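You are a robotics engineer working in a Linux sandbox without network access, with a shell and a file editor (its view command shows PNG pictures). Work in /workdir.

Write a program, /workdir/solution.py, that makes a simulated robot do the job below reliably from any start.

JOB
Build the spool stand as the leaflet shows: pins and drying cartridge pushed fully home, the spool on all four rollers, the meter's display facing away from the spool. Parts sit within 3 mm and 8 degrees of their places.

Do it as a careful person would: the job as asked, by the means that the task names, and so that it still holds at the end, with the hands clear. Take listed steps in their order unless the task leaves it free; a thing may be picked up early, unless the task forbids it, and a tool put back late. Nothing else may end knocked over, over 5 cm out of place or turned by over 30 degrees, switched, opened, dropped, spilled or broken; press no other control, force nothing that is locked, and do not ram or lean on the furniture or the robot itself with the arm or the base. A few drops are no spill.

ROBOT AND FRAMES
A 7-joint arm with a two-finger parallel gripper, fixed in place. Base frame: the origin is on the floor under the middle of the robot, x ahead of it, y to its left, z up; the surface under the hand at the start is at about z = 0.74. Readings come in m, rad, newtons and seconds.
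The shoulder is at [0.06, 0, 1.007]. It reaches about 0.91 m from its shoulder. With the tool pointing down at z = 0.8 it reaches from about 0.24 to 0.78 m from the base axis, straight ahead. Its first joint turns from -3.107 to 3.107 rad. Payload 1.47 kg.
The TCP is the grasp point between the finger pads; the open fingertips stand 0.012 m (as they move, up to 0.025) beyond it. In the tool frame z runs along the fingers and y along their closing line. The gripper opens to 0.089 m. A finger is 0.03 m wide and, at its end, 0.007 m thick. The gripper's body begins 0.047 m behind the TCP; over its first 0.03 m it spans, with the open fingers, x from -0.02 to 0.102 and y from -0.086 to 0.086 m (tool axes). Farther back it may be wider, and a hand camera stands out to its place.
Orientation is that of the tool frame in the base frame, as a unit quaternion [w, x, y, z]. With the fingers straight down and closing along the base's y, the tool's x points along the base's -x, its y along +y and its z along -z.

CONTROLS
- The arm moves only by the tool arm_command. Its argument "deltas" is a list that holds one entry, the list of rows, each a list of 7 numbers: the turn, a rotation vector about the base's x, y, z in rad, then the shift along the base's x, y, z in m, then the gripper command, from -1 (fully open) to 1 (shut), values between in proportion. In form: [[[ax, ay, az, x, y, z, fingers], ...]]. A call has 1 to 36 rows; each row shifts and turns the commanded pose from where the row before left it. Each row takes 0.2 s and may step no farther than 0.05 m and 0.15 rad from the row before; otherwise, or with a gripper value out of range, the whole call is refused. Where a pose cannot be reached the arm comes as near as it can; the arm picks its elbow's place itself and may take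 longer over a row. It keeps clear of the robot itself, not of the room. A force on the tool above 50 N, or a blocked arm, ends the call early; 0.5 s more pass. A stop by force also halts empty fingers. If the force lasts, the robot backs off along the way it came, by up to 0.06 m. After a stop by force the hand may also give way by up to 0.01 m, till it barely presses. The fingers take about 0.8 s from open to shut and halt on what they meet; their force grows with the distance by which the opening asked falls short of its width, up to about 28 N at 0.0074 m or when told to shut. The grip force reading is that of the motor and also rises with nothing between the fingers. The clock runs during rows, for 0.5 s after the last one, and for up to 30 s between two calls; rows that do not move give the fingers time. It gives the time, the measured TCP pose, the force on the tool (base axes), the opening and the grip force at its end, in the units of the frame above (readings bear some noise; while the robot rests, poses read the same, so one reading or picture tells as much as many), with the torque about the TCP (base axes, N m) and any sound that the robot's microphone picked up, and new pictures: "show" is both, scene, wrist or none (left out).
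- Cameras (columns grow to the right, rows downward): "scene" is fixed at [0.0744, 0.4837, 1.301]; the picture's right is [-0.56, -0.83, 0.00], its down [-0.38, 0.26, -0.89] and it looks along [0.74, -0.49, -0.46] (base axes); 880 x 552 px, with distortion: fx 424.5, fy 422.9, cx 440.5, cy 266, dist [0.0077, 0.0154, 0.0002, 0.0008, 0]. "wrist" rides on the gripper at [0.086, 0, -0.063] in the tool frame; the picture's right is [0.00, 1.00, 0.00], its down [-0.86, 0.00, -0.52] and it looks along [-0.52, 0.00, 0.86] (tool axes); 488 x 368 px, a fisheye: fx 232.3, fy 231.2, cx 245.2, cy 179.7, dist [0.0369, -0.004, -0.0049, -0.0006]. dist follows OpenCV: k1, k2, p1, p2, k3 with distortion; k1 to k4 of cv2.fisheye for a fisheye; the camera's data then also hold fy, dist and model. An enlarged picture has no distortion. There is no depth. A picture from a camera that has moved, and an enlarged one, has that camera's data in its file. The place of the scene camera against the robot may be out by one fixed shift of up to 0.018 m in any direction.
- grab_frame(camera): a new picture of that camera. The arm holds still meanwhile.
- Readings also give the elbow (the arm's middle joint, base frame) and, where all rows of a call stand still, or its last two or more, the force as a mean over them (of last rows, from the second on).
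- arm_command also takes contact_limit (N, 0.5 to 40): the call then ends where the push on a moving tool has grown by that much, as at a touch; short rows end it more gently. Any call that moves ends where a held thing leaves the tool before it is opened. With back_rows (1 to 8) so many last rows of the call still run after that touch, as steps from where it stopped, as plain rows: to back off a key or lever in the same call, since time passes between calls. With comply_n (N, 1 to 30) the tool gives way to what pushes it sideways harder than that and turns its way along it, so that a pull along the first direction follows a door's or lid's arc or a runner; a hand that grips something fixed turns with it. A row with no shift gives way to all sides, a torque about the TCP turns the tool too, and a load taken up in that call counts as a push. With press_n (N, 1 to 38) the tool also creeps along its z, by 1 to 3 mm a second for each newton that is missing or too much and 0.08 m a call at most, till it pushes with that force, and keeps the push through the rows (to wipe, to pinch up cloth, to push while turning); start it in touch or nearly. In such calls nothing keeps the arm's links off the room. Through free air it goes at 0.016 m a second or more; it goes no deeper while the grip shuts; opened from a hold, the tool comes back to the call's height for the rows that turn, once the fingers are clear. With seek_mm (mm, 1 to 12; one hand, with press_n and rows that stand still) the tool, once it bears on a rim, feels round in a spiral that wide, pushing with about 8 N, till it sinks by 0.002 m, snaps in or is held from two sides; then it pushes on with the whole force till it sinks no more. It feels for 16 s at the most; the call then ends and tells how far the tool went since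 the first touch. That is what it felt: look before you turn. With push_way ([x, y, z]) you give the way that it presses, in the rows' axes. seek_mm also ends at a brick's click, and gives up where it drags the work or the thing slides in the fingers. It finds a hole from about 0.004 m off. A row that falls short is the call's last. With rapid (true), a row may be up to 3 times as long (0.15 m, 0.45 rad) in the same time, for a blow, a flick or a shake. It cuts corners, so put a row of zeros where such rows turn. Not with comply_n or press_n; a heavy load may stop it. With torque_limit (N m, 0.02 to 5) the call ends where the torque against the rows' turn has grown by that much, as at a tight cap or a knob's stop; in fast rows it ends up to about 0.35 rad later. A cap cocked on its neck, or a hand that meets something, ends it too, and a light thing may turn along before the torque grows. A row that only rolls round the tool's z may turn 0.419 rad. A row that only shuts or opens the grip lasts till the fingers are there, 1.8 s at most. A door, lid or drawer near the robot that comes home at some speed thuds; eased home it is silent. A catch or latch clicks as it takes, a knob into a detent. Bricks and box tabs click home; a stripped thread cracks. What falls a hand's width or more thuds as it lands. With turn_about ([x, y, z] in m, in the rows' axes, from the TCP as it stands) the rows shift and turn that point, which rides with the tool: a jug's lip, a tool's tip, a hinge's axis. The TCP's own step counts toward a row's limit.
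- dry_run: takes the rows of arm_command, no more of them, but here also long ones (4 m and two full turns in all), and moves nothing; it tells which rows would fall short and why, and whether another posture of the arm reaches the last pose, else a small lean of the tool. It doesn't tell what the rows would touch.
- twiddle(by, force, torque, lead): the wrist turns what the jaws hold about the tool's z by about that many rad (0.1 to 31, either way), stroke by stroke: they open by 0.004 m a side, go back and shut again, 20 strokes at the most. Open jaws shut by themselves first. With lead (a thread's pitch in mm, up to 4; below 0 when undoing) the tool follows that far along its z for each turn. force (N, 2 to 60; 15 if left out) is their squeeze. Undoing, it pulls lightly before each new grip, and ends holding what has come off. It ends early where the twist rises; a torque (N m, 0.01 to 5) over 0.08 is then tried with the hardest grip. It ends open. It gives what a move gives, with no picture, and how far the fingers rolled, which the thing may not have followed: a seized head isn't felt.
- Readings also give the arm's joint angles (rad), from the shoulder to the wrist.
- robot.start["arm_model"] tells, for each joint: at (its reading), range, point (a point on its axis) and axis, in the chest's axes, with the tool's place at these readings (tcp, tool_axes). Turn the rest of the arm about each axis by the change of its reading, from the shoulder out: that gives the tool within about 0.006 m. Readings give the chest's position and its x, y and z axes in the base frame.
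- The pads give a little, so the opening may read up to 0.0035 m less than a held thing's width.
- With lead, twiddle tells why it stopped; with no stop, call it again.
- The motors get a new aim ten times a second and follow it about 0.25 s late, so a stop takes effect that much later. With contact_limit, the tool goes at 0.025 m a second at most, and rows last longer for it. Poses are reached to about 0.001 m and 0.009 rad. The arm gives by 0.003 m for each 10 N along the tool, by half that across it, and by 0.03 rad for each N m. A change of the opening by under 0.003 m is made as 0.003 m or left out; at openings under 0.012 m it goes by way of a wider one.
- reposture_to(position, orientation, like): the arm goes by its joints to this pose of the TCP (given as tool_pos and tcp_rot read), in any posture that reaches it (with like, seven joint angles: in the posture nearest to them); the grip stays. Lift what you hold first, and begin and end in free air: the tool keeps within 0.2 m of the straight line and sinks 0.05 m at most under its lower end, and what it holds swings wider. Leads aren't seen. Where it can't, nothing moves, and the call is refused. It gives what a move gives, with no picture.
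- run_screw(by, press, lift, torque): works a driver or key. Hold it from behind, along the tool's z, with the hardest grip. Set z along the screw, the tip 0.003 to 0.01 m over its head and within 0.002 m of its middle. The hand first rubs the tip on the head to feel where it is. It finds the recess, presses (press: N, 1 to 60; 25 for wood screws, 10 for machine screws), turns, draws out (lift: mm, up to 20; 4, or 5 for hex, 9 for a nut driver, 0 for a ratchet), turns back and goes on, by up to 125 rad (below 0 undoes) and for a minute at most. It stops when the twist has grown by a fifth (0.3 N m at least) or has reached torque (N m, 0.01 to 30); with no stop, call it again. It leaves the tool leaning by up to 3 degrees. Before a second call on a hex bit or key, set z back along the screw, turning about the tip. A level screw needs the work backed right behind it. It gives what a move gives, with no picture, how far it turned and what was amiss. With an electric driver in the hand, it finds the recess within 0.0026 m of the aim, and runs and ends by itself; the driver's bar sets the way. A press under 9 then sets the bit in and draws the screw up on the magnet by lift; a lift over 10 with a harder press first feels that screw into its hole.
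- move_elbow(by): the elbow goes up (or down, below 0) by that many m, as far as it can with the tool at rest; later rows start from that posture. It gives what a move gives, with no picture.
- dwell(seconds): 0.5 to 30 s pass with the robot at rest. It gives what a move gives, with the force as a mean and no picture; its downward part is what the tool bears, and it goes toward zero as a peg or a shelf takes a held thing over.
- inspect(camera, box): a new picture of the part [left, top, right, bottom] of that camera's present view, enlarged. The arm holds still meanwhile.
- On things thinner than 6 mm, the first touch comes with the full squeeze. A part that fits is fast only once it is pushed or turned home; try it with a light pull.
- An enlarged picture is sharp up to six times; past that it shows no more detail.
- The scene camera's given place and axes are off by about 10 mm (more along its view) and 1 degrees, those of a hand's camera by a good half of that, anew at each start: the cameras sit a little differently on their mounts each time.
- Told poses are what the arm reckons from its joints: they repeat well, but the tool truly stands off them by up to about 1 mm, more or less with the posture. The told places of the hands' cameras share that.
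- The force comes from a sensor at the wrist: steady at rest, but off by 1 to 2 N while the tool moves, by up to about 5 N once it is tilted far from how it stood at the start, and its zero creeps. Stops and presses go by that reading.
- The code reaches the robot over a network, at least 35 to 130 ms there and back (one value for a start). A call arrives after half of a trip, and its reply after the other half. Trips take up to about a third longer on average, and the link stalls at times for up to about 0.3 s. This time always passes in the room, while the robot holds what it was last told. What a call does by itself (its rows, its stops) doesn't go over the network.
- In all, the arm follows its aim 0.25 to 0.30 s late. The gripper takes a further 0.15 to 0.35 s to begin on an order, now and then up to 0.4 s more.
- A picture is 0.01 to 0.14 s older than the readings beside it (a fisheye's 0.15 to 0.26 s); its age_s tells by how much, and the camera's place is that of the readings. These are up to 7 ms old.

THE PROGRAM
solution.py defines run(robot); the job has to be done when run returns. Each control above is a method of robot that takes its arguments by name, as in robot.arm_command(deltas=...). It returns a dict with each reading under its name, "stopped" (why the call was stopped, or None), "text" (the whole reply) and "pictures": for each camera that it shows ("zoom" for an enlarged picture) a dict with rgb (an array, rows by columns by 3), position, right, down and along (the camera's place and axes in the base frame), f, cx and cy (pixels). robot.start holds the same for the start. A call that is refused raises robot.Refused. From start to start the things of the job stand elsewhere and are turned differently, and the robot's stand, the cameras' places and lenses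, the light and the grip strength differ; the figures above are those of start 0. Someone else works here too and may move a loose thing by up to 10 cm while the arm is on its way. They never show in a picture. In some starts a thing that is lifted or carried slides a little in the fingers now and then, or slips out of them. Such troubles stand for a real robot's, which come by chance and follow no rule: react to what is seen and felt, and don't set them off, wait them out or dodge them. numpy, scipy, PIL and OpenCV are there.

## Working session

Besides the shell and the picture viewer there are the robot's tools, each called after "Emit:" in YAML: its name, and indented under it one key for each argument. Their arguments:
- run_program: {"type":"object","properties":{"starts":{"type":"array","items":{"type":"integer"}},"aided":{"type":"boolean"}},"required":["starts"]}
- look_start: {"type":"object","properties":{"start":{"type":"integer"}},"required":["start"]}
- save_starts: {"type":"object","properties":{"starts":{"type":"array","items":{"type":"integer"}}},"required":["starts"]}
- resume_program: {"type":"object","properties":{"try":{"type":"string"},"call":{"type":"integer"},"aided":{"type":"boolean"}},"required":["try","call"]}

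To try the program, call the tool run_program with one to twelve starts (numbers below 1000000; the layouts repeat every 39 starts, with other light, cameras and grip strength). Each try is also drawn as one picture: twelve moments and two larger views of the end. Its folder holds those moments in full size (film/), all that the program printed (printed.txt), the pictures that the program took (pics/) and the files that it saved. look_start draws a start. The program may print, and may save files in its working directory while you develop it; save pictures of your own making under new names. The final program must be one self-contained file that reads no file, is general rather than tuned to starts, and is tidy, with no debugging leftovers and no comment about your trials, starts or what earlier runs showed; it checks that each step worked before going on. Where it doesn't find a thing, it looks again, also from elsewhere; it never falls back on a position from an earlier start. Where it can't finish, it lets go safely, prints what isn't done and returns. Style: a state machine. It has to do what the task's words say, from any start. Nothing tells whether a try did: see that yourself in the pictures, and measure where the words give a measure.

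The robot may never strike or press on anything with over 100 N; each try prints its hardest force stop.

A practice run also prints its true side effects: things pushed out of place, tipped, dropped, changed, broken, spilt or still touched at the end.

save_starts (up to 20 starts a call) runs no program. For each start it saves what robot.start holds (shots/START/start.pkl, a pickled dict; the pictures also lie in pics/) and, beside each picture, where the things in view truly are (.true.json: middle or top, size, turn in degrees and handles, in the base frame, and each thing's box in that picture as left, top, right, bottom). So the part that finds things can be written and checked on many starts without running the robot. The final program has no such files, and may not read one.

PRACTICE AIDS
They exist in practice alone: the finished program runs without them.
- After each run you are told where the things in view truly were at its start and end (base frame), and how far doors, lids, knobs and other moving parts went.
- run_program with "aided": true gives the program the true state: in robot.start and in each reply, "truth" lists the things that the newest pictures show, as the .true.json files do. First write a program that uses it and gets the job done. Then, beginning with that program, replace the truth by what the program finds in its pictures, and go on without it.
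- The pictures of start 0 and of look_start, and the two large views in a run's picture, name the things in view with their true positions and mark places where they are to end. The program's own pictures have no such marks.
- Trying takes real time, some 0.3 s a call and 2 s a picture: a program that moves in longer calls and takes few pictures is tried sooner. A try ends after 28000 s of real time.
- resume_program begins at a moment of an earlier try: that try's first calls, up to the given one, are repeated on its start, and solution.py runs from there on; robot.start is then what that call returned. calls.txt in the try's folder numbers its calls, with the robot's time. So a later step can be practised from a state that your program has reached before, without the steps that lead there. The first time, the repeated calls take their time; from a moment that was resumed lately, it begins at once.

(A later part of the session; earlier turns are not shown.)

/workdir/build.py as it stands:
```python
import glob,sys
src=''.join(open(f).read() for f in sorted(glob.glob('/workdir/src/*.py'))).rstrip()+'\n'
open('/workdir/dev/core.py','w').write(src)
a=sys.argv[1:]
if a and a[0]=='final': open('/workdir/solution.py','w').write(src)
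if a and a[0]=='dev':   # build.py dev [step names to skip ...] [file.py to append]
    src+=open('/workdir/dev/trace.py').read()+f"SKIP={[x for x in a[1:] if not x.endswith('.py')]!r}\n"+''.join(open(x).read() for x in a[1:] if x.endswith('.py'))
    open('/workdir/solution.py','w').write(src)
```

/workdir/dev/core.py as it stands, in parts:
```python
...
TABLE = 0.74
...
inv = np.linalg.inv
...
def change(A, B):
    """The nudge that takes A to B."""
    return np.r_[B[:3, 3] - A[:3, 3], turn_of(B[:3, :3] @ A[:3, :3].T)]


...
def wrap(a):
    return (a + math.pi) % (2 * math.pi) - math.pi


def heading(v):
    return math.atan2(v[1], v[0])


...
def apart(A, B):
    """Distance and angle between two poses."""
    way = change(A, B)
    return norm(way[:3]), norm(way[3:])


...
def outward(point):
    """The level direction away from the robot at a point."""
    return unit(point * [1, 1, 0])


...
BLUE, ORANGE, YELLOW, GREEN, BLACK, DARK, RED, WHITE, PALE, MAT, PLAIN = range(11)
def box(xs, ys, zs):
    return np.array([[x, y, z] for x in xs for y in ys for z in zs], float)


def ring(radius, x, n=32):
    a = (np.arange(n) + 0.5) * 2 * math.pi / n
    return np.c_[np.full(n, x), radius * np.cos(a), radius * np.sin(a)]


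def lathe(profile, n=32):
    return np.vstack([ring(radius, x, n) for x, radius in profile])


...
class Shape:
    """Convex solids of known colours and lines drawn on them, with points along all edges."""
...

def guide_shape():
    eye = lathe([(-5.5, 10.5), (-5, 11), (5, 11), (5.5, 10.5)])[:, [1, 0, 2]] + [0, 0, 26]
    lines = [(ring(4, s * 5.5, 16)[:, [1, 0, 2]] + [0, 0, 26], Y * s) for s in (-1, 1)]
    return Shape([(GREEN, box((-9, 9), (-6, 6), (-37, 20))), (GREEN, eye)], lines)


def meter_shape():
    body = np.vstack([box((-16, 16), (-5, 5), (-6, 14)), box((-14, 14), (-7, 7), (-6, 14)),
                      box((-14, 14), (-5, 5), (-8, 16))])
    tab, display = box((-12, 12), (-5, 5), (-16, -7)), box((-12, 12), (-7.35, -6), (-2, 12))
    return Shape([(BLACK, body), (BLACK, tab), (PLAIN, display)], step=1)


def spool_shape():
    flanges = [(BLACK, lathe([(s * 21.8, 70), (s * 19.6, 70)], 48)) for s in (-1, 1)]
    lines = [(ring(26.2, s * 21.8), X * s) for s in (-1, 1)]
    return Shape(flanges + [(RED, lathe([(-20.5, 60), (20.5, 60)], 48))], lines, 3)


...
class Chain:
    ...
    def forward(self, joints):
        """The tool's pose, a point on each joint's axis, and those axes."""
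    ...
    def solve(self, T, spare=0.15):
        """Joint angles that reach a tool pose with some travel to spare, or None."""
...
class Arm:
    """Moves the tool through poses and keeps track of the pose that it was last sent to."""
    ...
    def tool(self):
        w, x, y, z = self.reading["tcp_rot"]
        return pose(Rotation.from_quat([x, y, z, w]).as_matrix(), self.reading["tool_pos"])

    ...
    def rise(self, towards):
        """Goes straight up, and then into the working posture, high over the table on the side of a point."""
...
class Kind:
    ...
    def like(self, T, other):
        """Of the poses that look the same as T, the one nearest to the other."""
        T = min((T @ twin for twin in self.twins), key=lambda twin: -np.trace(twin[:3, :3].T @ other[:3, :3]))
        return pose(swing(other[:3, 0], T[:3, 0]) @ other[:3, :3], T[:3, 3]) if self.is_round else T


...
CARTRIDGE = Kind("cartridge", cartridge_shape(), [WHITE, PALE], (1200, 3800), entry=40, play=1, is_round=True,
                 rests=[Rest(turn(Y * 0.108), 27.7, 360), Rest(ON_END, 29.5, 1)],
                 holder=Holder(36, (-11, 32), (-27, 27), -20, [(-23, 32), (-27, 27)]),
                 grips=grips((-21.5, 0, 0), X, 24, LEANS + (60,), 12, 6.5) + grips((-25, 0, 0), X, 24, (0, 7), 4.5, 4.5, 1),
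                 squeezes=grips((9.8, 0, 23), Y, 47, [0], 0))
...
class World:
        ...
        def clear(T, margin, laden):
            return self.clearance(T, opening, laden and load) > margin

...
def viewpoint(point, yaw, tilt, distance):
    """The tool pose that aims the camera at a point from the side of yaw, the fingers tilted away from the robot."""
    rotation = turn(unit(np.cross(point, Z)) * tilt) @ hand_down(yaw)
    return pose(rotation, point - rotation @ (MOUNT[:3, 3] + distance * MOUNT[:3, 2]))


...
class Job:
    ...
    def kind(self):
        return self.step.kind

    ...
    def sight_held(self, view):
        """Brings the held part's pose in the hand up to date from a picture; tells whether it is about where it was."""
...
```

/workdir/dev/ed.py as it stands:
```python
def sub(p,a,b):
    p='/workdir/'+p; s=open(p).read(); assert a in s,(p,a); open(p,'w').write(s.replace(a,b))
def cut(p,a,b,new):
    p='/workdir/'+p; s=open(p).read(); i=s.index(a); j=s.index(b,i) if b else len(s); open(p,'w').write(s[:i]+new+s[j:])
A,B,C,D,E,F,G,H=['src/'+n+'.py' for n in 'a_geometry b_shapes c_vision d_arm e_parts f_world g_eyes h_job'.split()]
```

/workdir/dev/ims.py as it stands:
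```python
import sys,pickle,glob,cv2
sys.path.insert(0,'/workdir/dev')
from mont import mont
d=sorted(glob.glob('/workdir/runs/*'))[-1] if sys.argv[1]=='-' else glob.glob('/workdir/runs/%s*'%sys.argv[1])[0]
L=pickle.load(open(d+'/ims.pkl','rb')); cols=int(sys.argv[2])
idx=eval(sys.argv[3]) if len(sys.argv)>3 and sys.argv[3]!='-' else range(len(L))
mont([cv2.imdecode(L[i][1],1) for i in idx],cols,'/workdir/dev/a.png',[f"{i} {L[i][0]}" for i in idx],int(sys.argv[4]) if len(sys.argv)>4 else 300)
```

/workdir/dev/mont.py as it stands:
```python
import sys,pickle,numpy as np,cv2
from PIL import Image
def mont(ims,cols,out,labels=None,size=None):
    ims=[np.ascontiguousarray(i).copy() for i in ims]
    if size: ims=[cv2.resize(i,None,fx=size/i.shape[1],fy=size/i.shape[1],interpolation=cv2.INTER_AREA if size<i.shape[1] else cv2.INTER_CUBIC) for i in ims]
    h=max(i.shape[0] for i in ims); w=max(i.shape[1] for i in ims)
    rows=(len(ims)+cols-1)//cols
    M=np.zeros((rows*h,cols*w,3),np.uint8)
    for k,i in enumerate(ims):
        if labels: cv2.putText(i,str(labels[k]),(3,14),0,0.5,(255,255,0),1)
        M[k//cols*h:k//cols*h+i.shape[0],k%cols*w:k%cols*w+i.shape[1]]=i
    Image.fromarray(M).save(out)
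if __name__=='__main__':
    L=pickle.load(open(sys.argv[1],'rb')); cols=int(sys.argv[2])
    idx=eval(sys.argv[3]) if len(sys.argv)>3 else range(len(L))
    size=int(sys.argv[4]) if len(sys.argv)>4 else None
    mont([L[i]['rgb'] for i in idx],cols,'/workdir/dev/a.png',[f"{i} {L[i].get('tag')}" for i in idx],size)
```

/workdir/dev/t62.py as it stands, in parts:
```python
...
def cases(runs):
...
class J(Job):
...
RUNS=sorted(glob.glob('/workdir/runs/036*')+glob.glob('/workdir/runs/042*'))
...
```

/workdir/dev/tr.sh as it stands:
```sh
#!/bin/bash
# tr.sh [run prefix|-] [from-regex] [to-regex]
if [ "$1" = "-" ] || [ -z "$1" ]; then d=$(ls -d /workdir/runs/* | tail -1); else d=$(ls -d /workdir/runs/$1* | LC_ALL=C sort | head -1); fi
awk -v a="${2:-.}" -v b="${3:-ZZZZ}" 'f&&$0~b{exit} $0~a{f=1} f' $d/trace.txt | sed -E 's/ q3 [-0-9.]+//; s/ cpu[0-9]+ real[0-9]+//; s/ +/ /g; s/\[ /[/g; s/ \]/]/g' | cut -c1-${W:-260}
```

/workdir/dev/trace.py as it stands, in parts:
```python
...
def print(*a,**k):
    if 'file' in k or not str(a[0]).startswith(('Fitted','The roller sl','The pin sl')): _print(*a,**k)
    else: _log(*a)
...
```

View /workdir/dev/a.png

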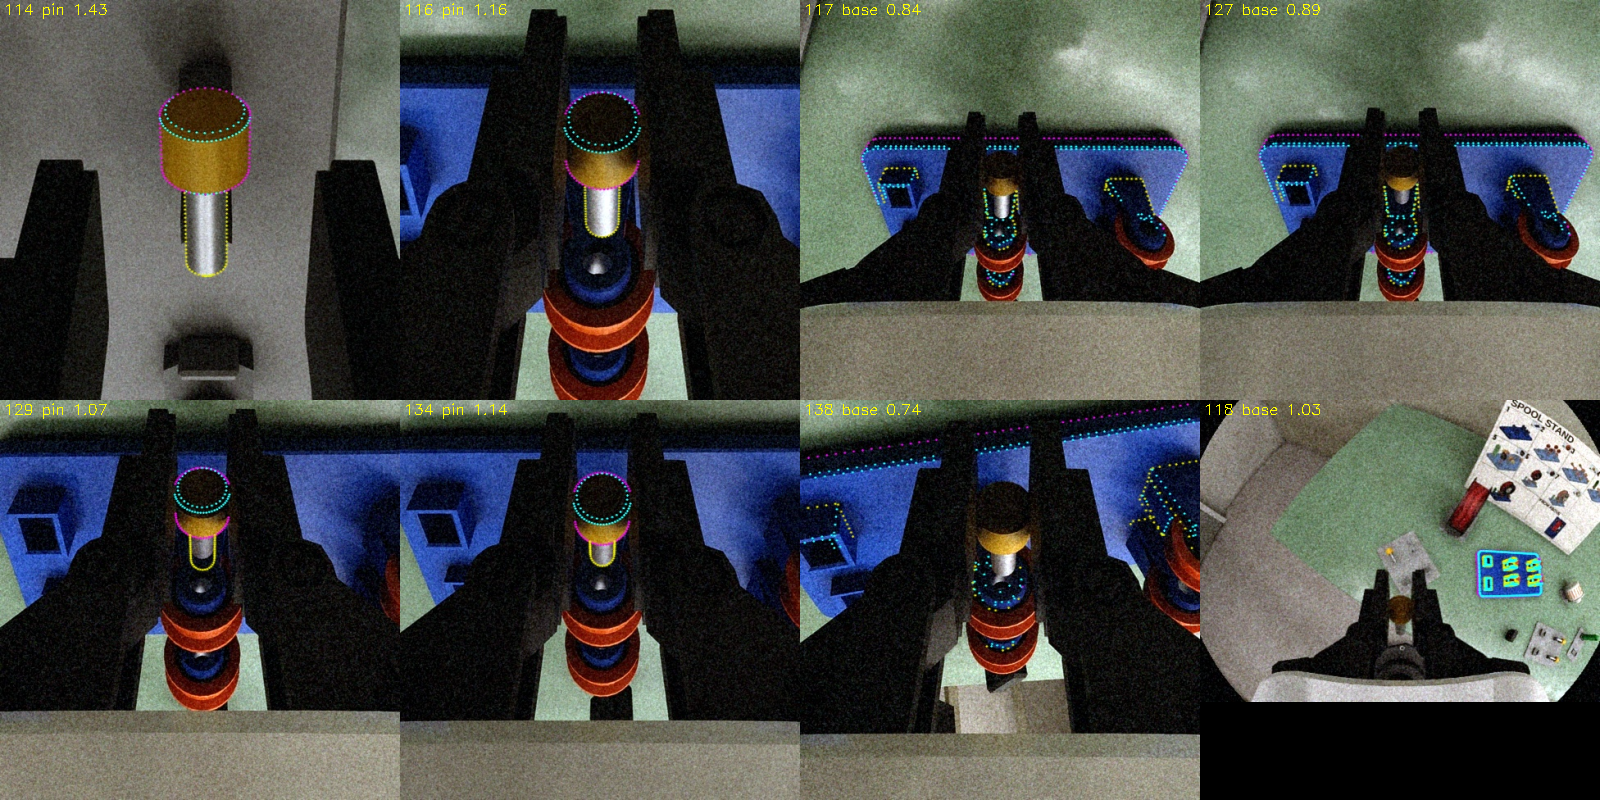

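```bash
cd /workdir; cat > dev/e1.py <<'E'
from ed import *
cut(B,'def guide_shape','def spool_shape','''def guide_shape():
    eye = lathe([(-5.4, 10.4), (-4.9, 10.9), (4.9, 10.9), (5.4, 10.4)])[:, [1, 0, 2]] + [0, 0, 26]
    lines = [(ring(4, s * 5.4, 16)[:, [1, 0, 2]] + [0, 0, 26], Y * s) for s in (-1, 1)]
    return Shape([(GREEN, box((-8.93, 8.93), (-5.93, 5.93), (-36.93, 20))), (GREEN, eye)], lines)


def meter_shape():
    """Drawn a shade small, as a dark thing looks in a picture."""
    body = np.vstack([box((-16, 16), (-5, 5), (-6, 14)), box((-14, 14), (-7, 7), (-6, 14)),
                      box((-14, 14), (-5, 5), (-8, 16))])
    tab, display = box((-12, 12), (-5, 5), (-16, -7)), box((-12, 12), (-7.2, -6), (-2, 12))
    return Shape([*((BLACK, solid - 0.13 * np.sign(solid)) for solid in (body, tab)), (PLAIN, display)], step=1)


''')
E
PYTHONPATH=dev python3 dev/e1.py; python3 build.py; cd dev; cat > t64.py <<'E'
from t62 import *
import core
bf=core.best_fit; LOG=[]
def spy(*a,**k):
    f=bf(*a,**k); LOG.append(f); return f
core.best_fit=spy
for name,step,w,held,views,truth,ok in cases(RUNS):
    if step.kind.name not in sys.argv[1:]: continue
    j=J(w,step,held.copy())
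    for n,v in enumerate(views):
        LOG.clear(); h=j.held; j.sight_held(v)
        k=np.argmin([apart(v.tool@j.held,step.kind.like(f.T,v.tool@h))[0] for f in LOG])
        if len(LOG)>1 and (k or step.kind is CARTRIDGE and LOG[1].sharp>LOG[0].sharp+.03):
            d=change(h,inv(v.tool)@step.kind.like(LOG[max(k,1)].T,v.tool@h))
            print(name[2:],step.name,n,ok,'took',k,[(round(f.sharp,2),round(f.colour,2)) for f in LOG].__repr__().replace('np.float64',''),(d[:3]*1e3).round(1),np.degrees(d[3:]).round(1))
E
(python3 t64.py cartridge guide meter spool > o1.txt 2>&1 &  python3 t64.py pin roller > o2.txt 2>&1; wait); cat o1.txt o2.txt
```

```text
6_start123 cartridge 0 True took 1 [((0.7), (0.38)), ((0.8), (0.38))] [-1.4  0.1  0.3] [0.1 0.7 0.3]
6_start140 cartridge 0 True took 0 [((0.8), (0.51)), ((0.86), (0.51)), ((0.86), (0.51))] [-0.   0.2  0.1] [-0.1  0.2 -0.5]
6_start141 guide 0 True took 1 [((0.72), (0.84)), ((0.83), (0.85))] [ 0.9  0.4 -1.1] [ 0.  -1.6  0.4]
6_start141 cartridge 0 True took 0 [((0.7), (0.51)), ((0.75), (0.51)), ((0.73), (0.51))] [-0.9  0.3  1. ] [0.1 0.6 0.5]
6_start141 cartridge 1 True took 1 [((0.65), (0.39)), ((0.83), (0.33))] [-0.5  0.2  1.8] [-0.   2.9 -0. ]
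6_start142 meter 0 True took 1 [((0.78), (1.0)), ((0.91), (1.0))] [-0.8 -0.9  0.3] [-0.6 -0.  -0.6]
6_start146 cartridge 2 True took 1 [((0.36), (0.55)), ((0.83), (0.43))] [-0.9 -0.   1.1] [-0.   0.8 -0. ]
6_start147 cartridge 0 True took 1 [((0.65), (0.59)), ((0.74), (0.6)), ((0.73), (0.6))] [-1.   0.2  0.4] [-0.3  0.  -1.1]
6_start147 cartridge 2 True took 1 [((0.65), (0.57)), ((0.75), (0.6)), ((0.72), (0.6))] [ 0.5  0.  -0.6] [-0.1 -0.5 -0.4]
6_start148 cartridge 0 True took 0 [((0.75), (0.4)), ((0.84), (0.39)), ((0.83), (0.39))] [-0.7 -0.2  0.2] [0.  0.1 0. ]
6_start148 cartridge 2 True took 1 [((0.77), (0.45)), ((0.88), (0.45))] [-0.3 -0.1  0.4] [0.  0.2 0. ]
6_start151 guide 0 True took 1 [((0.7), (0.79)), ((0.92), (0.8))] [ 1.3  0.3 -0.8] [-0.1 -1.5  0.7]
6_start152 cartridge 0 True took 0 [((0.73), (0.5)), ((0.76), (0.51)), ((0.76), (0.5))] [-0.5  0.1 -0.4] [-0.1 -0.1 -0.5]
6_start152 cartridge 2 True took 1 [((0.69), (0.52)), ((0.8), (0.47))] [-0.9 -0.   1.4] [-0.   1.2 -0.1]
2_start146 cartridge 2 False took 1 [((0.72), (0.44)), ((0.74), (0.67)), ((0.75), (0.67))] [-1.9  0.1  0.2] [-0.1 -4.  -0.3]
2_start155 cartridge 2 True took 0 [((0.73), (0.39)), ((0.8), (0.39)), ((0.84), (0.38))] [-1.   0.   1.3] [0.  0.9 0. ]
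2_start259 meter 0 True took 1 [((0.66), (0.99)), ((0.89), (1.0))] [-0.5  0.8  0.1] [ 0.8 -0.8  0.8]
2_start313 cartridge 0 True took 1 [((0.79), (0.47)), ((0.9), (0.5))] [-0.1 -0.1 -0.7] [ 0.2 -0.2  0.7]
2_start313 cartridge 2 True took 0 [((0.75), (0.44)), ((0.78), (0.42)), ((0.71), (0.4))] [-1.1 -0.1  1.2] [-0.   0.9 -0.1]
2_start314 cartridge 1 True took 1 [((0.68), (0.48)), ((0.81), (0.43))] [-0.8  0.   1. ] [-0.   0.8 -0.1]
2_start316 cartridge 1 True took 0 [((0.77), (0.53)), ((0.81), (0.52)), ((0.67), (0.47))] [ 0.  -0.2  0.1] [0.1 0.2 0.5]
2_start319 cartridge 2 True took 0 [((0.77), (0.36)), ((0.82), (0.37)), ((0.74), (0.41))] [-0.8  0.   1.1] [-0.   0.7 -0. ]
2_start324 cartridge 0 True took 0 [((0.74), (0.56)), ((0.79), (0.58)), ((0.75), (0.53))] [0.2 0.1 0.7] [0.3 0.2 1.1]
2_start324 cartridge 1 True took 1 [((0.34), (0.35)), ((0.89), (0.28))] [ 0.2 -0.   2.1] [0.  4.5 0.2]
2_start327 guide 0 False took 1 [((0.74), (0.79)), ((0.87), (0.88))] [-1.   0.1  1. ] [ 1.1 -0.8  0.5]
2_start327 guide 0 True took 1 [((0.73), (0.74)), ((0.88), (0.83))] [ 0.3 -0.  -0.3] [ 1.2 -1.2 -0.2]
2_start344 guide 0 False took 1 [((0.68), (0.58)), ((0.82), (0.69))] [ 0.1 -0.3  0.3] [-1.3 -1.   0. ]
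2_start344 cartridge 2 True took 1 [((0.62), (0.48)), ((0.76), (0.52)), ((0.7), (0.37))] [-1.  -0.   1.7] [ 0.   1.6 -0. ]
```

```bash
cd /workdir; grep -h -E " identify " runs/036*/trace.txt runs/042*/trace.txt | awk '{s=$NF; k=$3; b=(s<0.6)?"a<.6":(s<0.7)?"b<.7":(s<0.85)?"c<.85":(s<1.0)?"d<1":"e>1"; n[k" "b]++} END{for(x in n) print x,n[x]}' | sort; echo; grep -E " identify " runs/036*/trace.txt runs/042*/trace.txt | awk '$NF<1.0 && $NF>0.55' | sed -E 's/runs.0//; s/.trace.txt: +/ /; s/ d \[.*\] m/ m/; s/ +/ /g' | head -50; echo; grep -E "sight_base|sight_fitted| refit " runs/036*/trace.txt runs/042*/trace.txt | grep -v start144 | awk '$NF<1.0' | sed -E 's/runs.0//; s/.trace.txt: +/ /; s/ d \[.*\] m/ m/; s/ +/ /g' | head -70
```

```text
cartridge e>1 25
guide e>1 26
meter a<.6 28
meter b<.7 30
meter c<.85 14
meter d<1 1
meter e>1 55
pin a<.6 1
pin b<.7 1
pin e>1 100
roller e>1 93
spool e>1 23

42_start144 #55 identify meter [602.4 345.1 762.6] [-177.8 5.8 107. ] m0.29 s0.69 c0.00 seen1.00 = 0.69
42_start144 #56 identify meter [597.8 342.5 773.8] [ 2.5 0.9 104.7] m0.31 s0.62 c0.00 seen1.00 = 0.62
42_start144 #57 identify meter [185.6 538.2 756. ] [-0. 0. 30.3] m0.38 s0.45 c0.39 seen1.00 = 0.64
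42_start144 #59 identify meter [169.6 605.7 756. ] [ 0. 0. 101.1] m0.34 s0.46 c0.32 seen1.00 = 0.62
42_start144 #60 identify meter [170.3 605.4 755.9] [ -0. 0. 104.4] m0.33 s0.48 c0.17 seen1.00 = 0.57
42_start144 #61 identify meter [118.2 589.6 760.5] [180. -0. 99.4] m0.43 s0.59 c0.35 seen1.00 = 0.77
42_start144 #62 identify meter [118. 588.5 757.5] [-180. -0. 99.8] m0.37 s0.54 c0.37 seen1.00 = 0.72
42_start144 #70 identify meter [600.2 343.9 756.1] [ -0. -0. 104.] m0.37 s0.57 c0.00 seen1.00 = 0.57
42_start144 #71 identify meter [595.2 343.4 745.1] [ -0. 0. 104.7] m0.24 s0.50 c0.13 seen1.00 = 0.56
42_start144 #72 identify meter [185.8 538.2 756. ] [ 0. -0. 35.9] m0.37 s0.49 c0.42 seen1.00 = 0.70
42_start144 #73 identify meter [193. 532.7 748.7] [ -0. 0. 112.5] m0.35 s0.46 c0.31 seen1.00 = 0.61
42_start144 #74 identify meter [170.1 601.5 756. ] [78.3 90. 3.6] m0.34 s0.54 c0.22 seen1.00 = 0.65
42_start144 #75 identify meter [171.1 605.4 762.3] [-180. -0. 107.] m0.39 s0.48 c0.19 seen1.00 = 0.57
42_start144 #76 identify meter [116. 587.3 756. ] [180. 0. 108.4] m0.39 s0.56 c0.32 seen1.00 = 0.72
42_start144 #77 identify meter [117.3 589. 758.5] [180. -0. 103.5] m0.42 s0.55 c0.32 seen1.00 = 0.71
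42_start144 #84 identify meter [600.4 342.2 756.1] [ -0. 0. 104.1] m0.39 s0.60 c0.00 seen1.00 = 0.60
42_start144 #85 identify meter [599. 362.8 752.4] [180. 0. 8.7] m0.22 s0.47 c0.30 seen1.00 = 0.62
42_start144 #86 identify meter [118.1 588.7 756. ] [180. -0. 97.7] m0.30 s0.57 c0.25 seen1.00 = 0.70
42_start144 #87 identify meter [117.4 589. 760. ] [-180. 0. 101.2] m0.36 s0.54 c0.30 seen1.00 = 0.69
42_start144 #89 identify meter [279. 623.6 761.2] [ -0. -0. 127.] m0.38 s0.54 c0.81 seen1.00 = 0.95
42_start144 #144 identify pin [586.8 337.6 763.5] [ 0. 0. 103.8] m0.46 s0.68 c0.00 seen0.99 = 0.68
42_start144 #154 identify meter [601.3 344.1 761.1] [-177.5 6.4 107.3] m0.34 s0.71 c0.00 seen1.00 = 0.71
42_start144 #155 identify meter [597.9 367.7 749.4] [ 0. 0. 18.1] m0.20 s0.55 c0.26 seen1.00 = 0.67
42_start144 #156 identify meter [195.2 536.1 756. ] [ -0. -0. 104.7] m0.34 s0.52 c0.24 seen1.00 = 0.64
42_start144 #157 identify meter [196.2 541.1 751.8] [ 0. 0. 16.2] m0.39 s0.47 c0.23 seen1.00 = 0.58
42_start144 #158 identify meter [134.3 524.2 760.5] [-0. 0. 43.5] m0.34 s0.44 c0.46 seen1.00 = 0.67
42_start144 #159 identify meter [137.4 527.9 758.2] [-0. -0. 17.5] m0.42 s0.47 c0.26 seen1.00 = 0.60
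42_start144 #160 identify meter [182.8 607.7 747. ] [ 90. -0. -72.9] m0.31 s0.45 c0.20 seen1.00 = 0.56
42_start144 #162 identify meter [117.8 586.7 756. ] [180. 0. 97.7] m0.30 s0.59 c0.32 seen1.00 = 0.75
42_start144 #163 identify meter [116.7 589.7 755.8] [ -0. 0. 108.3] m0.41 s0.50 c0.46 seen1.00 = 0.73
42_start144 #168 identify meter [610. 380.1 755.1] [-175.3 -2.9 13.5] m0.27 s0.57 c0.44 seen0.96 = 0.79
42_start144 #169 identify meter [594.9 338.9 732.2] [ 94.5 6.5 107.8] m0.18 s0.53 c0.09 seen1.00 = 0.57
42_start144 #170 identify meter [186.6 537.8 756. ] [-0. -0. 29.2] m0.39 s0.47 c0.40 seen1.00 = 0.68
42_start144 #171 identify meter [193. 532.2 748.1] [ -0. 0. 110.5] m0.37 s0.46 c0.31 seen1.00 = 0.62
42_start144 #172 identify meter [133.6 524.6 760.5] [-0. 0. 39.8] m0.35 s0.45 c0.46 seen1.00 = 0.68
42_start144 #173 identify meter [135.4 529.4 760.9] [ 0. -0. 14.7] m0.36 s0.50 c0.23 seen1.00 = 0.62
42_start144 #174 identify meter [170.6 603.6 756. ] [ 0. -0. 108.8] m0.27 s0.46 c0.24 seen1.00 = 0.58
42_start144 #176 identify meter [116.4 586.2 756. ] [131.7 90. 57.8] m0.35 s0.59 c0.31 seen1.00 = 0.75
42_start144 #177 identify meter [116.9 590.3 755.6] [ -0. -0. 108.1] m0.43 s0.48 c0.45 seen1.00 = 0.71
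42_start144 #253 identify meter [588.7 341.5 756. ] [ 0. -0. 104.1] m0.38 s0.59 c0.00 seen1.00 = 0.59
42_start144 #254 identify meter [602.4 355.2 737.9] [88.4 -4.1 19. ] m0.22 s0.46 c0.26 seen1.00 = 0.60
42_start144 #255 identify meter [200.9 548.5 760.5] [153.9 90. -7.3] m0.44 s0.54 c0.25 seen1.00 = 0.67
42_start144 #256 identify meter [193.6 532.7 749.1] [ -0. 0. 114.7] m0.35 s0.43 c0.33 seen1.00 = 0.59
42_start144 #257 identify meter [133.3 524.6 760.5] [ 0. -0. 43.7] m0.35 s0.48 c0.43 seen1.00 = 0.69
42_start144 #258 identify meter [136.3 528.4 760.1] [-0. -0. 17.3] m0.42 s0.52 c0.25 seen1.00 = 0.65
42_start144 #259 identify meter [117.5 588.1 756. ] [ 0. 0. 100.4] m0.29 s0.43 c0.29 seen1.00 = 0.57
42_start144 #260 identify meter [116.3 588.7 757. ] [ 0. -0. 107.7] m0.26 s0.45 c0.29 seen1.00 = 0.59
42_start144 #261 identify meter [842.9 -27.2 756. ] [ 0. 0. 45.2] m0.46 s0.65 c0.29 seen1.00 = 0.80
42_start144 #262 identify meter [850. -16.6 743.9] [-180. -0. 44.8] m0.32 s0.48 c0.21 seen1.00 = 0.58
42_start144 #273 identify meter [601.8 345.6 762.2] [-177.6 4.7 106.4] m0.29 s0.70 c0.00 seen1.00 = 0.70

36_start123 #97 sight_base base [392.8 340.8 740. ] [ 0. -0. 98.6] m0.21 s0.56 c0.65 seen0.07 = 0.88
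36_start123 #203 sight_fitted pin [401.8 374.4 783.5] [ -0. -0. -81.5] m0.00 s0.00 c0.00 seen0.00 = 0.00
36_start123 #205 sight_fitted pin [322.6 362.5 783.5] [ -0. -0. -81.5] m0.00 s0.00 c0.00 seen0.00 = 0.00
36_start123 #206 sight_fitted guide [471.6 327.1 788.3] [ 0.1 -0.1 98.5] m0.97 s0.83 c0.30 seen0.86 = 0.98
36_start123 #209 sight_fitted cartridge [364.9 351.8 853.3] [ -0. 0.1 -81.8] m0.00 s0.00 c0.00 seen0.00 = 0.00
36_start140 #95 sight_base base [402.4 78.2 740.2] [-0. -0. 65.7] m0.25 s0.41 c1.00 seen0.13 = 0.91
36_start140 #199 sight_fitted pin [428.7 98.7 783.5] [ -0. -0. -113.7] m0.00 s0.00 c0.00 seen0.00 = 0.00
36_start140 #201 sight_fitted pin [355.5 130.9 783.5] [ -0. -0. -113.7] m0.00 s0.00 c0.00 seen0.00 = 0.00
36_start140 #205 sight_fitted cartridge [385.8 99.9 853.4] [ -0. -0. -114.] m0.00 s0.00 c0.00 seen0.00 = 0.00
36_start141 #95 sight_base base [504.1 118.2 740. ] [ 0. -0. 48.8] m0.28 s0.54 c0.50 seen0.09 = 0.79
36_start141 #220 sight_fitted pin [496.9 92.3 783.6] [-0. 0. 52.3] m0.06 s0.80 c0.02 seen0.04 = 0.81
36_start141 #222 sight_fitted pin [433.6 141.2 783.6] [-0. 0. 52.3] m0.00 s0.00 c0.00 seen0.00 = 0.00
36_start141 #229 sight_fitted pin [496.9 92.7 783.5] [ 0. 0. 52.3] m0.00 s0.00 c0.00 seen0.00 = 0.00
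36_start141 #230 sight_fitted pin [433.6 141.6 783.5] [ 0. 0. 52.3] m0.00 s0.00 c0.00 seen0.00 = 0.00
36_start142 #101 sight_base base [335.5 376.5 740.2] [ -0. -0. 139.6] m0.25 s0.57 c0.71 seen0.08 = 0.92
36_start142 #195 sight_fitted spool [315.8 358.5 857.5] [ 0. 0.5 138.3] m0.77 s0.44 c0.52 seen0.39 = 0.69
36_start142 #198 sight_fitted spool [315.9 358.2 856.7] [ 0. 0.4 138.6] m0.83 s0.49 c0.57 seen0.38 = 0.78
36_start142 #201 sight_fitted spool [316.4 357.2 856.8] [ 0. 0.3 138.7] m0.81 s0.53 c0.57 seen0.39 = 0.82
36_start142 #211 sight_fitted pin [322.6 407.4 783.5] [ -0. 0. -41.2] m0.00 s0.00 c0.00 seen0.00 = 0.00
36_start142 #213 sight_fitted pin [270. 347.1 783.5] [ -0. 0. -41.2] m0.00 s0.00 c0.00 seen0.00 = 0.00
36_start142 #217 sight_fitted cartridge [282.4 390. 854.1] [ -0. 0.4 -41.2] m0.15 s0.01 c0.00 seen0.09 = 0.01
36_start143 #199 sight_fitted pin [341.6 363.8 783.5] [ -0. -0. -74.] m0.00 s0.00 c0.00 seen0.00 = 0.00
36_start143 #201 sight_fitted pin [264.7 341.8 783.5] [ -0. -0. -74.] m0.00 s0.00 c0.00 seen0.00 = 0.00
36_start143 #205 sight_fitted cartridge [307.6 337.4 853.3] [ -0. -0.2 -73.9] m0.00 s0.00 c0.00 seen0.00 = 0.00
36_start146 #79 sight_base base [231.3 387.2 740.2] [ -0. 0. -120.8] m0.25 s0.59 c0.65 seen0.07 = 0.92
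36_start146 #183 sight_fitted spool [255.7 379.2 860.1] [ -0. 0.3 -121.1] m0.67 s0.40 c0.34 seen0.42 = 0.57
36_start146 #188 sight_fitted spool [257.1 379.1 859.4] [ -0. 0.5 -121.7] m0.68 s0.46 c0.42 seen0.39 = 0.67
36_start146 #206 sight_fitted pin [206.8 377. 783.6] [ 0. 0. 59.] m0.00 s0.00 c0.00 seen0.00 = 0.00
36_start146 #208 sight_fitted pin [275.4 335.7 783.6] [ 0. 0. 59.] m0.00 s0.00 c0.00 seen0.00 = 0.00
36_start146 #212 sight_fitted cartridge [249.6 370.7 853.5] [ 0. 0.3 58.6] m0.00 s0.00 c0.00 seen0.00 = 0.00
36_start147 #196 sight_fitted spool [341.4 359.9 860.2] [ -0. 0.5 -146.3] m0.61 s0.36 c0.30 seen0.42 = 0.52
36_start147 #199 sight_fitted spool [343.3 358.7 858.4] [ 0. 0.5 -147.2] m0.69 s0.32 c0.34 seen0.38 = 0.49
36_start147 #213 sight_fitted pin [297.1 377.2 783.6] [-0. -0. 33.4] m0.00 s0.00 c0.00 seen0.00 = 0.00
36_start147 #215 sight_fitted pin [341.2 310.4 783.6] [-0. -0. 33.4] m0.00 s0.00 c0.00 seen0.00 = 0.00
36_start147 #216 sight_fitted guide [310.5 460.4 788.4] [ 0.1 -0.1 -146.6] m0.90 s0.82 c0.28 seen0.86 = 0.96
36_start147 #219 sight_fitted cartridge [332.2 352.9 853.4] [-0. 0.1 33.3] m0.00 s0.00 c0.00 seen0.00 = 0.00
36_start147 #223 sight_fitted cartridge [332.7 353.8 854.2] [-0. 0.9 33.3] m0.76 s0.74 c0.40 seen0.74 = 0.94
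36_start148 #93 sight_base base [435.9 -40.1 739.8] [ -0. 0. -36.3] m0.26 s0.89 c0.19 seen0.17 = 0.99
36_start148 #95 sight_base base [432.6 -37. 740.1] [ -0. -0. -37.2] m0.21 s0.55 c0.00 seen0.09 = 0.55
36_start148 #97 sight_base base [432.6 -36.7 740.1] [ -0. -0. -38.] m0.23 s0.50 c0.35 seen0.07 = 0.67
36_start148 #200 sight_fitted pin [403.7 -34.1 783.5] [ -0. -0. -36.7] m0.00 s0.00 c0.00 seen0.00 = 0.00
36_start148 #202 sight_fitted pin [451.5 30.1 783.5] [ -0. -0. -36.7] m0.00 s0.00 c0.00 seen0.00 = 0.00
36_start148 #204 sight_fitted guide [364.3 -82.1 794.6] [ -0. -0. -36.7] m0.20 s0.11 c0.00 seen0.13 = 0.11
36_start148 #205 sight_fitted meter [ 410.8 -116.6 767.3] [ -0.1 -0.1 -36.6] m0.80 s0.90 c0.14 seen0.89 = 0.97
36_start148 #209 sight_fitted pin [403. -34. 783.5] [ -0. 0. -36.7] m0.00 s0.00 c0.00 seen0.00 = 0.00
36_start148 #210 sight_fitted pin [450.8 30.2 783.5] [ -0. 0. -36.7] m0.00 s0.00 c0.00 seen0.00 = 0.00
36_start151 #188 sight_fitted spool [295.3 320.3 854.4] [ -0. -0.1 115.4] m0.65 s0.99 c0.00 seen0.41 = 0.99
36_start151 #198 sight_fitted pin [318.2 363.5 783.4] [ -0. 0. -64.5] m0.00 s0.00 c0.00 seen0.00 = 0.00
36_start151 #200 sight_fitted pin [246. 329.2 783.4] [ -0. 0. -64.5] m0.00 s0.00 c0.00 seen0.00 = 0.00
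36_start151 #201 sight_fitted guide [398.8 338.7 788.3] [ 0.1 -0.1 115.5] m1.03 s0.78 c0.42 seen0.86 = 0.98
36_start151 #204 sight_fitted cartridge [289.7 331.2 853.3] [ -0. -0.1 -64.7] m0.00 s0.00 c0.00 seen0.00 = 0.00
36_start152 #95 sight_base base [398. -62.5 740.1] [ 0. -0. -18.8] m0.33 s0.28 c0.59 seen0.15 = 0.58
36_start152 #97 sight_base base [401.1 -64.2 740. ] [ 0. -0. -19.5] m0.28 s0.68 c0.50 seen0.07 = 0.93
36_start152 #99 sight_base base [400.5 -63.6 740. ] [ -0. -0. -18.2] m0.27 s0.50 c0.74 seen0.08 = 0.88
36_start152 #201 sight_fitted spool [410.2 -41.4 858.9] [ -0. 0.3 -20.5] m0.74 s0.36 c0.41 seen0.44 = 0.57
36_start152 #204 sight_fitted spool [409.8 -41.5 859.6] [ 0. 0.7 -20.3] m0.61 s0.33 c0.29 seen0.44 = 0.48
36_start152 #207 sight_fitted spool [409.9 -40.9 860.9] [ 0. 0.2 -20.3] m0.53 s0.33 c0.25 seen0.43 = 0.45
36_start152 #214 sight_fitted cartridge [419.6 -44.3 853.7] [ -0. 0.5 159.3] m0.28 s0.75 c0.47 seen0.15 = 0.99
36_start152 #216 sight_fitted pin [371.1 -68.7 783.6] [ -0. -0. -20.6] m0.00 s0.00 c0.00 seen0.00 = 0.00
36_start152 #218 sight_fitted pin [399.3 6.1 783.6] [ -0. -0. -20.6] m0.00 s0.00 c0.00 seen0.00 = 0.00
36_start152 #221 sight_fitted meter [ 400.8 -146.2 767.7] [ -0. 0. -20.6] m0.64 s0.88 c0.04 seen0.89 = 0.90
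36_start155 #33 sight_base base [308.5 389.1 740.2] [ 0. 0. 161.] m0.43 s0.81 c0.24 seen0.21 = 0.93
36_start155 #87 sight_base base [305.7 388.9 740.2] [ -0. -0. 163.] m0.21 s0.63 c0.59 seen0.07 = 0.92
36_start155 #101 sight_base base [310. 388.3 740.1] [ 0. -0. 159.8] m0.44 s0.36 c0.20 seen0.15 = 0.46
42_start155 #93 sight_base base [310.2 389.4 740.2] [ -0. -0. 162.3] m0.36 s0.40 c0.48 seen0.16 = 0.64
42_start155 #95 sight_base base [313.9 387.4 740.2] [ -0. -0. 160.8] m0.25 s0.47 c1.00 seen0.08 = 0.96
42_start155 #200 sight_fitted cartridge [287.7 369.6 853.2] [ -0. 0.2 -19.4] m0.21 s0.77 c0.40 seen0.17 = 0.97
42_start155 #203 sight_fitted pin [285.8 412. 783.5] [ -0. 0. -19.3] m0.00 s0.00 c0.00 seen0.00 = 0.00
42_start155 #205 sight_fitted pin [259.4 336.5 783.5] [ -0. 0. -19.3] m0.00 s0.00 c0.00 seen0.00 = 0.00
42_start155 #206 sight_fitted guide [360.1 451.6 788.1] [ -0.2 -0.1 160.6] m1.05 s0.78 c0.38 seen0.85 = 0.97
```

```bash
cd /workdir; W=200 dev/tr.sh 042_start146 "== survey cartridge c413" | tail -32; grep -E "sight_fitted spool" runs/042*/trace.txt | awk '$NF<1.0' | sed -E 's/runs.0//; s/.trace.txt: +/ /; s/ +/ /g' | head -20; grep -h -i "refus" runs/03*/printed.txt | sort | uniq -c
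```

```text
 detour 36
 c414 t795 36 [102. 278.2 1160.6] e [0. 0. 0.] 0 F [-0.3, -0.9, -0.4] w23.6/17 q7 -3.1 STOP out of reach, approached as far as the arm can: row 22 (row 22: the arm would meet the robot's body; short b
 c415 t797 2 [92.6 250. 1160.3] e [0.9 0. -0.3] 2 F [-0.3, -1.1, -0.1] w23.6/18 q7 -3.0 
 detour 38
 c417 t799 38 [94.6 253.4 1191.8] e [0. 0. 0.] 0 F [-0.3, -1.0, -0.5] w23.6/17 q7 -3.1 STOP out of reach, approached as far as the arm can: row 4 (row 4: the arm would meet the robot's body; short by 
 c418 t801 2 [83.7 225.2 1190.7] e [-0.4 -0.1 -1.1] 0 F [-0.7, -0.6, -0.3] w23.6/18 q7 -3.0 
 detour 38
 c420 t804 38 [85.4 230.5 1220.5] e [0. 0. 0.] 0 F [-0.2, -1.2, -0.4] w23.6/17 q7 -3.1 STOP out of reach, approached as far as the arm can: row 4 (row 4: the arm would meet the robot's body; short by 
 c421 t806 2 [75. 202.4 1219.7] e [-0. -0. -0.8] 11 F [-0.3, -1.0, -0.3] w23.6/18 q7 -3.0 
== survey cartridge c422 held [-34.3 0.1 19.7] [-179.8 -15.7 179.3]
 detour None
 detour None
 detour None
 detour None
== survey cartridge c422 held [-34.3 0.1 19.7] [-179.8 -15.7 179.3]
 detour None
 detour None
 detour None
 detour None
 detour None
== survey cartridge c422 held [-34.3 0.1 19.7] [-179.8 -15.7 179.3]
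== give_up cartridge c422 held [-34.3 0.1 19.7] [-179.8 -15.7 179.3]
 detour None
 detour None
 detour None
 detour None
 c424 t848 121 [74.4 202.9 1025.9] e [0. 0. 0.] 0 F [-0.2, -1.2, -0.3] w23.6/18 q7 -2.9 STOP out of reach, approached as far as the arm can: row 14 (row 14: the arm would meet the robot's body; short 
 c425 t849 1 [74.4 202.9 1026.] e [0. 0. 0.1] 0 F [-0.2, -1.2, 0.2] w35.5/0 q7 -2.9 heard: thud
 c426 t850 6 [74.4 202.9 1026.] e [0. 0. 0.1] 0 F [-0.2, -1.2, 0.3] w35.5/0 q7 -2.9 STOP heard: thud stops so far: 1 stopped in row 1: the arm was blocked (arm near the robot's body); the commanded po
== park cartridge c426
 c427 t851 2 [74.4 202.9 1026.] e [0. 0. 0.1] 0 F [-0.2, -1.2, 0.2] w35.5/0 q7 -2.9 stops so far: 1
== report cartridge c427
42_start313 #197 sight_fitted spool [457.1 393.2 855.4] [ 0. 0.2 -144. ] d [-0.3 3. 0.8 2.2 -3.2 15.6] m0.80 s0.56 c0.47 seen0.40 = 0.80
42_start313 #200 sight_fitted spool [457.5 393.6 855.3] [ -0. 0.3 -143.8] d [-0.4 3.1 0.7 2.8 -4. 18.4] m0.75 s0.57 c0.45 seen0.42 = 0.80
42_start327 #234 sight_fitted spool [321.3 442.2 857. ] [ 0. 0.1 175.5] d [ 0.9 -1.5 2.4 -0.2 -2.2 -3.2] m0.76 s0.56 c0.61 seen0.43 = 0.86
42_start327 #237 sight_fitted spool [322.7 440.3 858.2] [ 0. 0.5 175.1] d [ 1.8 -3.3 3.6 -0.6 -8.3 -10.4] m0.76 s0.52 c0.50 seen0.39 = 0.77
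42_start344 #230 sight_fitted spool [361.1 530.7 856.2] [ 0. 0.4 -54.4] d [ 0.3 1.7 1.7 6.2 4.5 -4.9] m0.81 s0.58 c0.53 seen0.42 = 0.85
42_start344 #233 sight_fitted spool [361.8 531.3 857. ] [ 0. 0. -54.4] d [ 0.9 2. 2.4 0.8 0.6 -4.6] m0.76 s0.48 c0.46 seen0.42 = 0.71
42_start344 #236 sight_fitted spool [357.2 529.2 856.6] [ 0. 0.3 -53.1] d [-3.6 -0.2 2. 4.8 3.5 18.4] m0.73 s0.53 c0.40 seen0.41 = 0.73
      4 The robot refused a call: it found no way there; nothing moved
```

```bash
cd /workdir; W=170 dev/tr.sh 042_start327 "== align cartridge" "== press_home cartridge";  python3 dev/ims.py 042_start327 4 "[227,229,231,234,235,237,238,240]" 400 && echo ok
```

```text
== align cartridge c430 held [-33.2 0.1 19.6] [180. -14.6 -179.9]
 #224 sight_held cartridge [257.5 448.2 853.1] [0.2 0.4 -3.8] d [0. 0.1 -0. 0.1 1.3 0.8] m0.94 s0.85 c0.51 seen0.62 = 1.11
 #225 sight_base base [322.5 468.2 739.9] [0. 0. 175.7] d [0.2 0.2 -0.1 -0.2 0. 0.3] m1.57 s0.87 c0.97 seen0.49 = 1.36
 #226 sight_fitted spool [320.8 443.4 854.4] [0. 0.2 175.5] d [0.2 0.1 -0.2 -0.2 -3.3 -1.9] m0.71 s0.87 c0.80 seen0.23 = 1.26
 c433 t848 2 [227.7 450.6 864.8] e [0.1 0.2 -0.3] 4 F [0.3, -0.7, -0.5] w23.7/18 q7 -1.5 
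 #227 sight_held cartridge [264.7 448.1 854.3] [0. -0. -4.2] d [-0.1 -0. -0. 0. 0.7 1.1] m1.00 s0.81 c0.48 seen0.62 = 1.05
 #228 sight_base base [322.3 468.6 740.] [0. -0. 175.6] d [-0.2 0.3 -0. -0.1 0. -0.7] m1.49 s0.89 c0.95 seen0.49 = 1.37
 #229 sight_fitted spool [320.8 443.8 854.5] [0. 0.3 175.7] d [0.4 0.1 -0.1 -0.4 -5.3 1.3] m0.93 s0.97 c0.95 seen0.28 = 1.45
== slide_in cartridge c434 held [-33.1 0.2 19.7] [180. -14.8 -180.]
 c435 t850 2 [230.7 450. 865.3] e [0.1 -0.2 0.2] 4 F [0.3, -0.4, -0.2] w23.7/18 q7 -1.5 
 c436 t852 4 [241.5 449.5 864.7] e [0.2 0.2 -0.4] 4 F [-0.1, 0.1, -0.3] w23.7/18 q7 -1.5 
 #230 sight_base base [322.5 468.4 739.9] [0. -0. 175.7] d [0.2 -0.2 -0.1 -0.2 0.1 1.] m1.23 s0.86 c0.90 seen0.42 = 1.31
 #231 sight_fitted spool [321.5 443.4 854.5] [0. 0.3 175.9] d [0.9 -0.1 -0.1 -0.4 -5.2 4.6] m1.07 s0.89 c0.94 seen0.34 = 1.36
 #232 sight_held cartridge [278.4 447.1 854.1] [0. 0.1 -4.1] d [-0. -0. -0. 0.1 1.5 0.4] m0.94 s0.90 c0.41 seen0.54 = 1.10
 c438 t854 5 [256.7 448.5 865.8] e [0.1 0.7 0.7] 5 F [-1.8, -0.3, 1.2] w23.7/17 q7 -1.5 
 #233 sight_base base [322.3 468.6 739.9] [0. -0. 175.7] d [-0.2 0.2 -0.1 -0.3 0.2 0.3] m0.85 s0.90 c0.90 seen0.26 = 1.35
 #234 sight_fitted spool [321.3 442.2 857.] [0. 0.1 175.5] d [0.9 -1.5 2.4 -0.2 -2.2 -3.2] m0.76 s0.56 c0.61 seen0.43 = 0.86
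 #235 sight_held cartridge [293.6 446.1 855.3] [0.1 0. -4.1] d [-0. 0. 0. 0. 0.5 -0.1] m0.76 s0.85 c0.19 seen0.54 = 0.94
 c440 t856 5 [266.3 447.2 869.7] e [-2.2 1.1 1.8] 12 F [-5.1, 0.2, 3.0] w23.7/18 q7 -1.5 
 #236 sight_base base [322.7 468.5 740.] [0. -0. 175.7] d [0.4 -0.1 -0. -0.2 0.2 0.] m0.62 s0.87 c1.00 seen0.18 = 1.37
 #237 sight_fitted spool [322.7 440.3 858.2] [0. 0.5 175.1] d [1.8 -3.3 3.6 -0.6 -8.3 -10.4] m0.76 s0.52 c0.50 seen0.39 = 0.77
 #238 sight_held cartridge [303.1 444.8 858.9] [0.1 0.6 -4.1] d [-0.1 0. -0.1 0.4 5.7 -0.4] m0.93 s0.77 c0.42 seen0.54 = 0.98
 #239 sight_held cartridge [302.9 444.9 858.8] [0.1 1.4 -4.1] d [-0.3 0. -0.3 1.3 19.1 -0.8] m0.93 s0.87 c0.40 seen0.55 = 1.07
== release cartridge c441 held [-32.7 0.2 19.8] [180. -16. -179.9]
 c442 t859 1 [266.4 446.9 869.7] e [-2.1 0.8 1.8] 13 F [-0.5, -0.7, -0.3] w35.5/0 q7 -1.6 
 c443 t861 6 [255.8 446.6 916.2] e [0.2 -0.5 0.] 12 F [0.4, -0.7, 0.2] w35.5/0 q7 -1.6 
== check cartridge c443
 #240 sight_base base [322.4 468. 739.9] [0. -0. 175.7] d [-0.3 -0.5 -0.1 -0.3 0.2 -0.7] m0.48 s0.82 c0.99 seen0.14 = 1.32
 #241 sight_fitted spool [323.2 443.2 853.9] [0. -0.3 175.6] d [2.7 0.1 -0.7 0.3 4.3 -0.6] m0.88 s0.90 c0.88 seen0.40 = 1.34
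 #242 sight_fitted cartridge [296.4 445. 853.3] [-0. -2.9 -4.2] d [-3.5 0. 0.3 -0.4 -5.7 4.] m0.95 s0.92 c0.29 seen0.74 = 1.06
ok
```

View /workdir/dev/a.png

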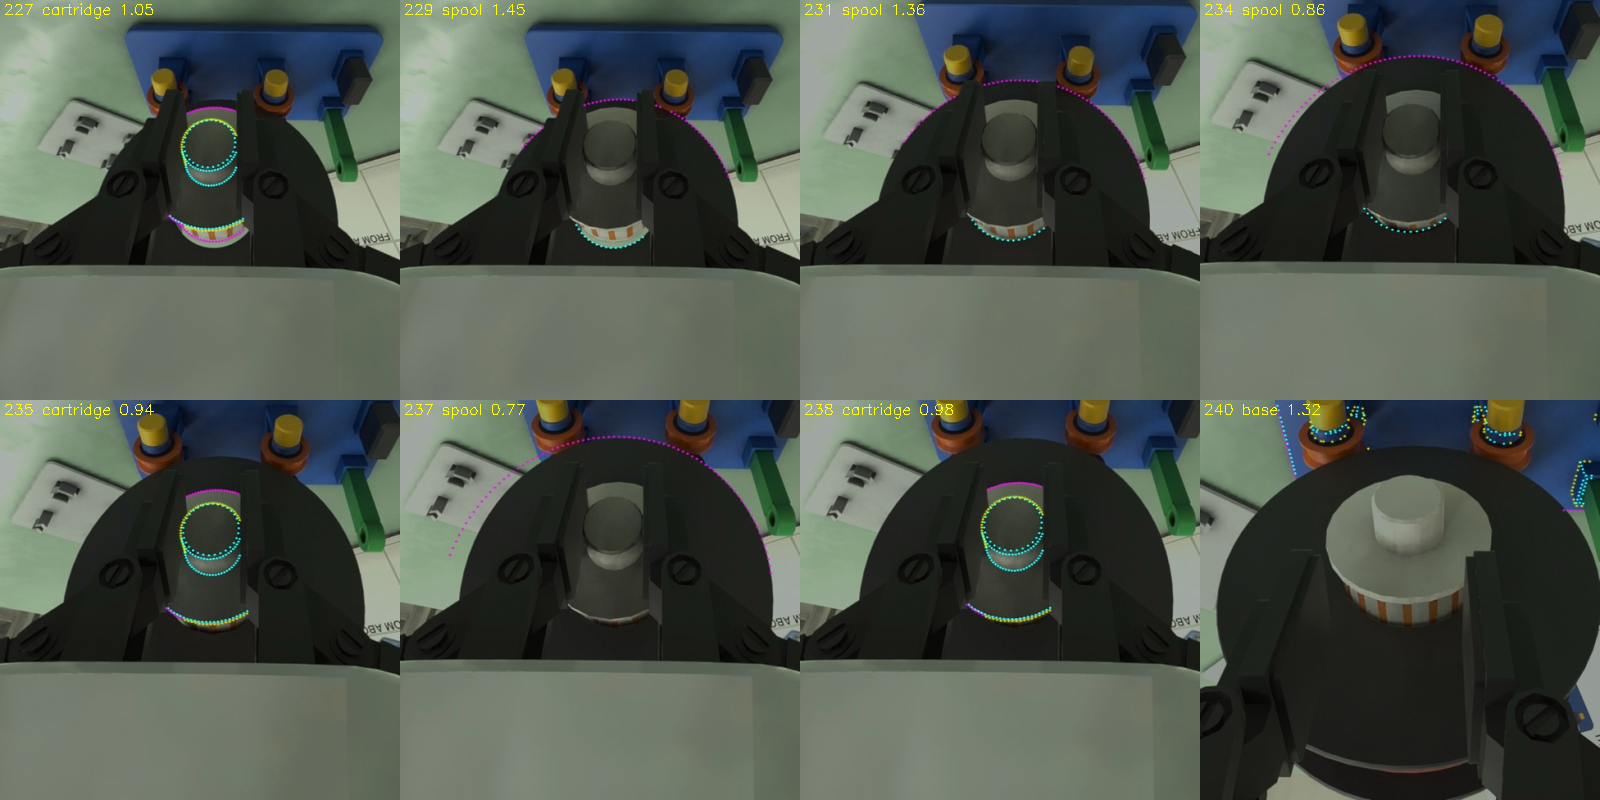

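```bash
cd /workdir
cp solution.py dev/sol_042.py
cat > solution.py <<'E'
import sys; sys.path.insert(0,'/workdir/dev')
from core import *
np.set_printoptions(suppress=True,precision=2)
def repost(arm,T,like=None):
    x,y,z,w=Rotation.from_matrix(T[:3,:3]).as_quat().tolist(); k={} if like is None else dict(like=list(map(float,like)))
    try: arm.reading=arm.robot.reposture_to(position=T[:3,3].tolist(),orientation=[w,x,y,z],**k)
    except arm.robot.Refused as e: return False
    arm.aim=arm.tool; return True
def mirror(j):
    j=j.copy(); j[0]=wrap(j[0]+math.pi); j[1]*=-1; j[2]=wrap(j[2]+math.pi); return j
def run(robot):
    arm=Arm(robot); tw=np.array([.3,.4,0]); arm.rise(tw); print('up',arm.joints)
    ODD=[[-1.42,.3,2.59,2.3,-.71,.74,-2.46],[0.32,1.7,2.62,2.29,-1.48,2.68,-3.0],[-0.21,1.51,2.92,2.13,-1.09,2.6,-3.0],[.8,0,0,2,3,-1.1,0.3],[.8,0,0,2,-2.2,-.9,2.9],[.8,.1,0,1.9,0,1.1,-3.0]]
    for odd in ODD:
        odd=np.array(odd); T=arm.chain.forward(odd)[0]; ok=repost(arm,T,odd)
        if not ok:
            for k in range(1,9):
                j=arm.joints+(odd-arm.joints)/(9-k); U=arm.chain.forward(j)[0]
                if U[2,3]>1.0: repost(arm,U,j)
        print('enter',ok,T[:3,3],arm.joints)
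        done=None; tries=[]
        for yaw in (0,-1.3,1.3,-2.4,2.4):
            G=viewpoint(outward(tw)*.47+Z*TABLE,heading(tw)+yaw,.54,.46); j=arm.chain.solve(G)
            if j is None: tries.append((yaw,'none')); continue
            for name,like in (('plain',j),('mirror',mirror(j))):
                if not done:
                    r=repost(arm,G,like); tries.append((yaw,name,r)); done=r
        if not done: tries.append(('free',repost(arm,G)))
        print('  ',tries,arm.joints)
E
```

```text
(no output)
```

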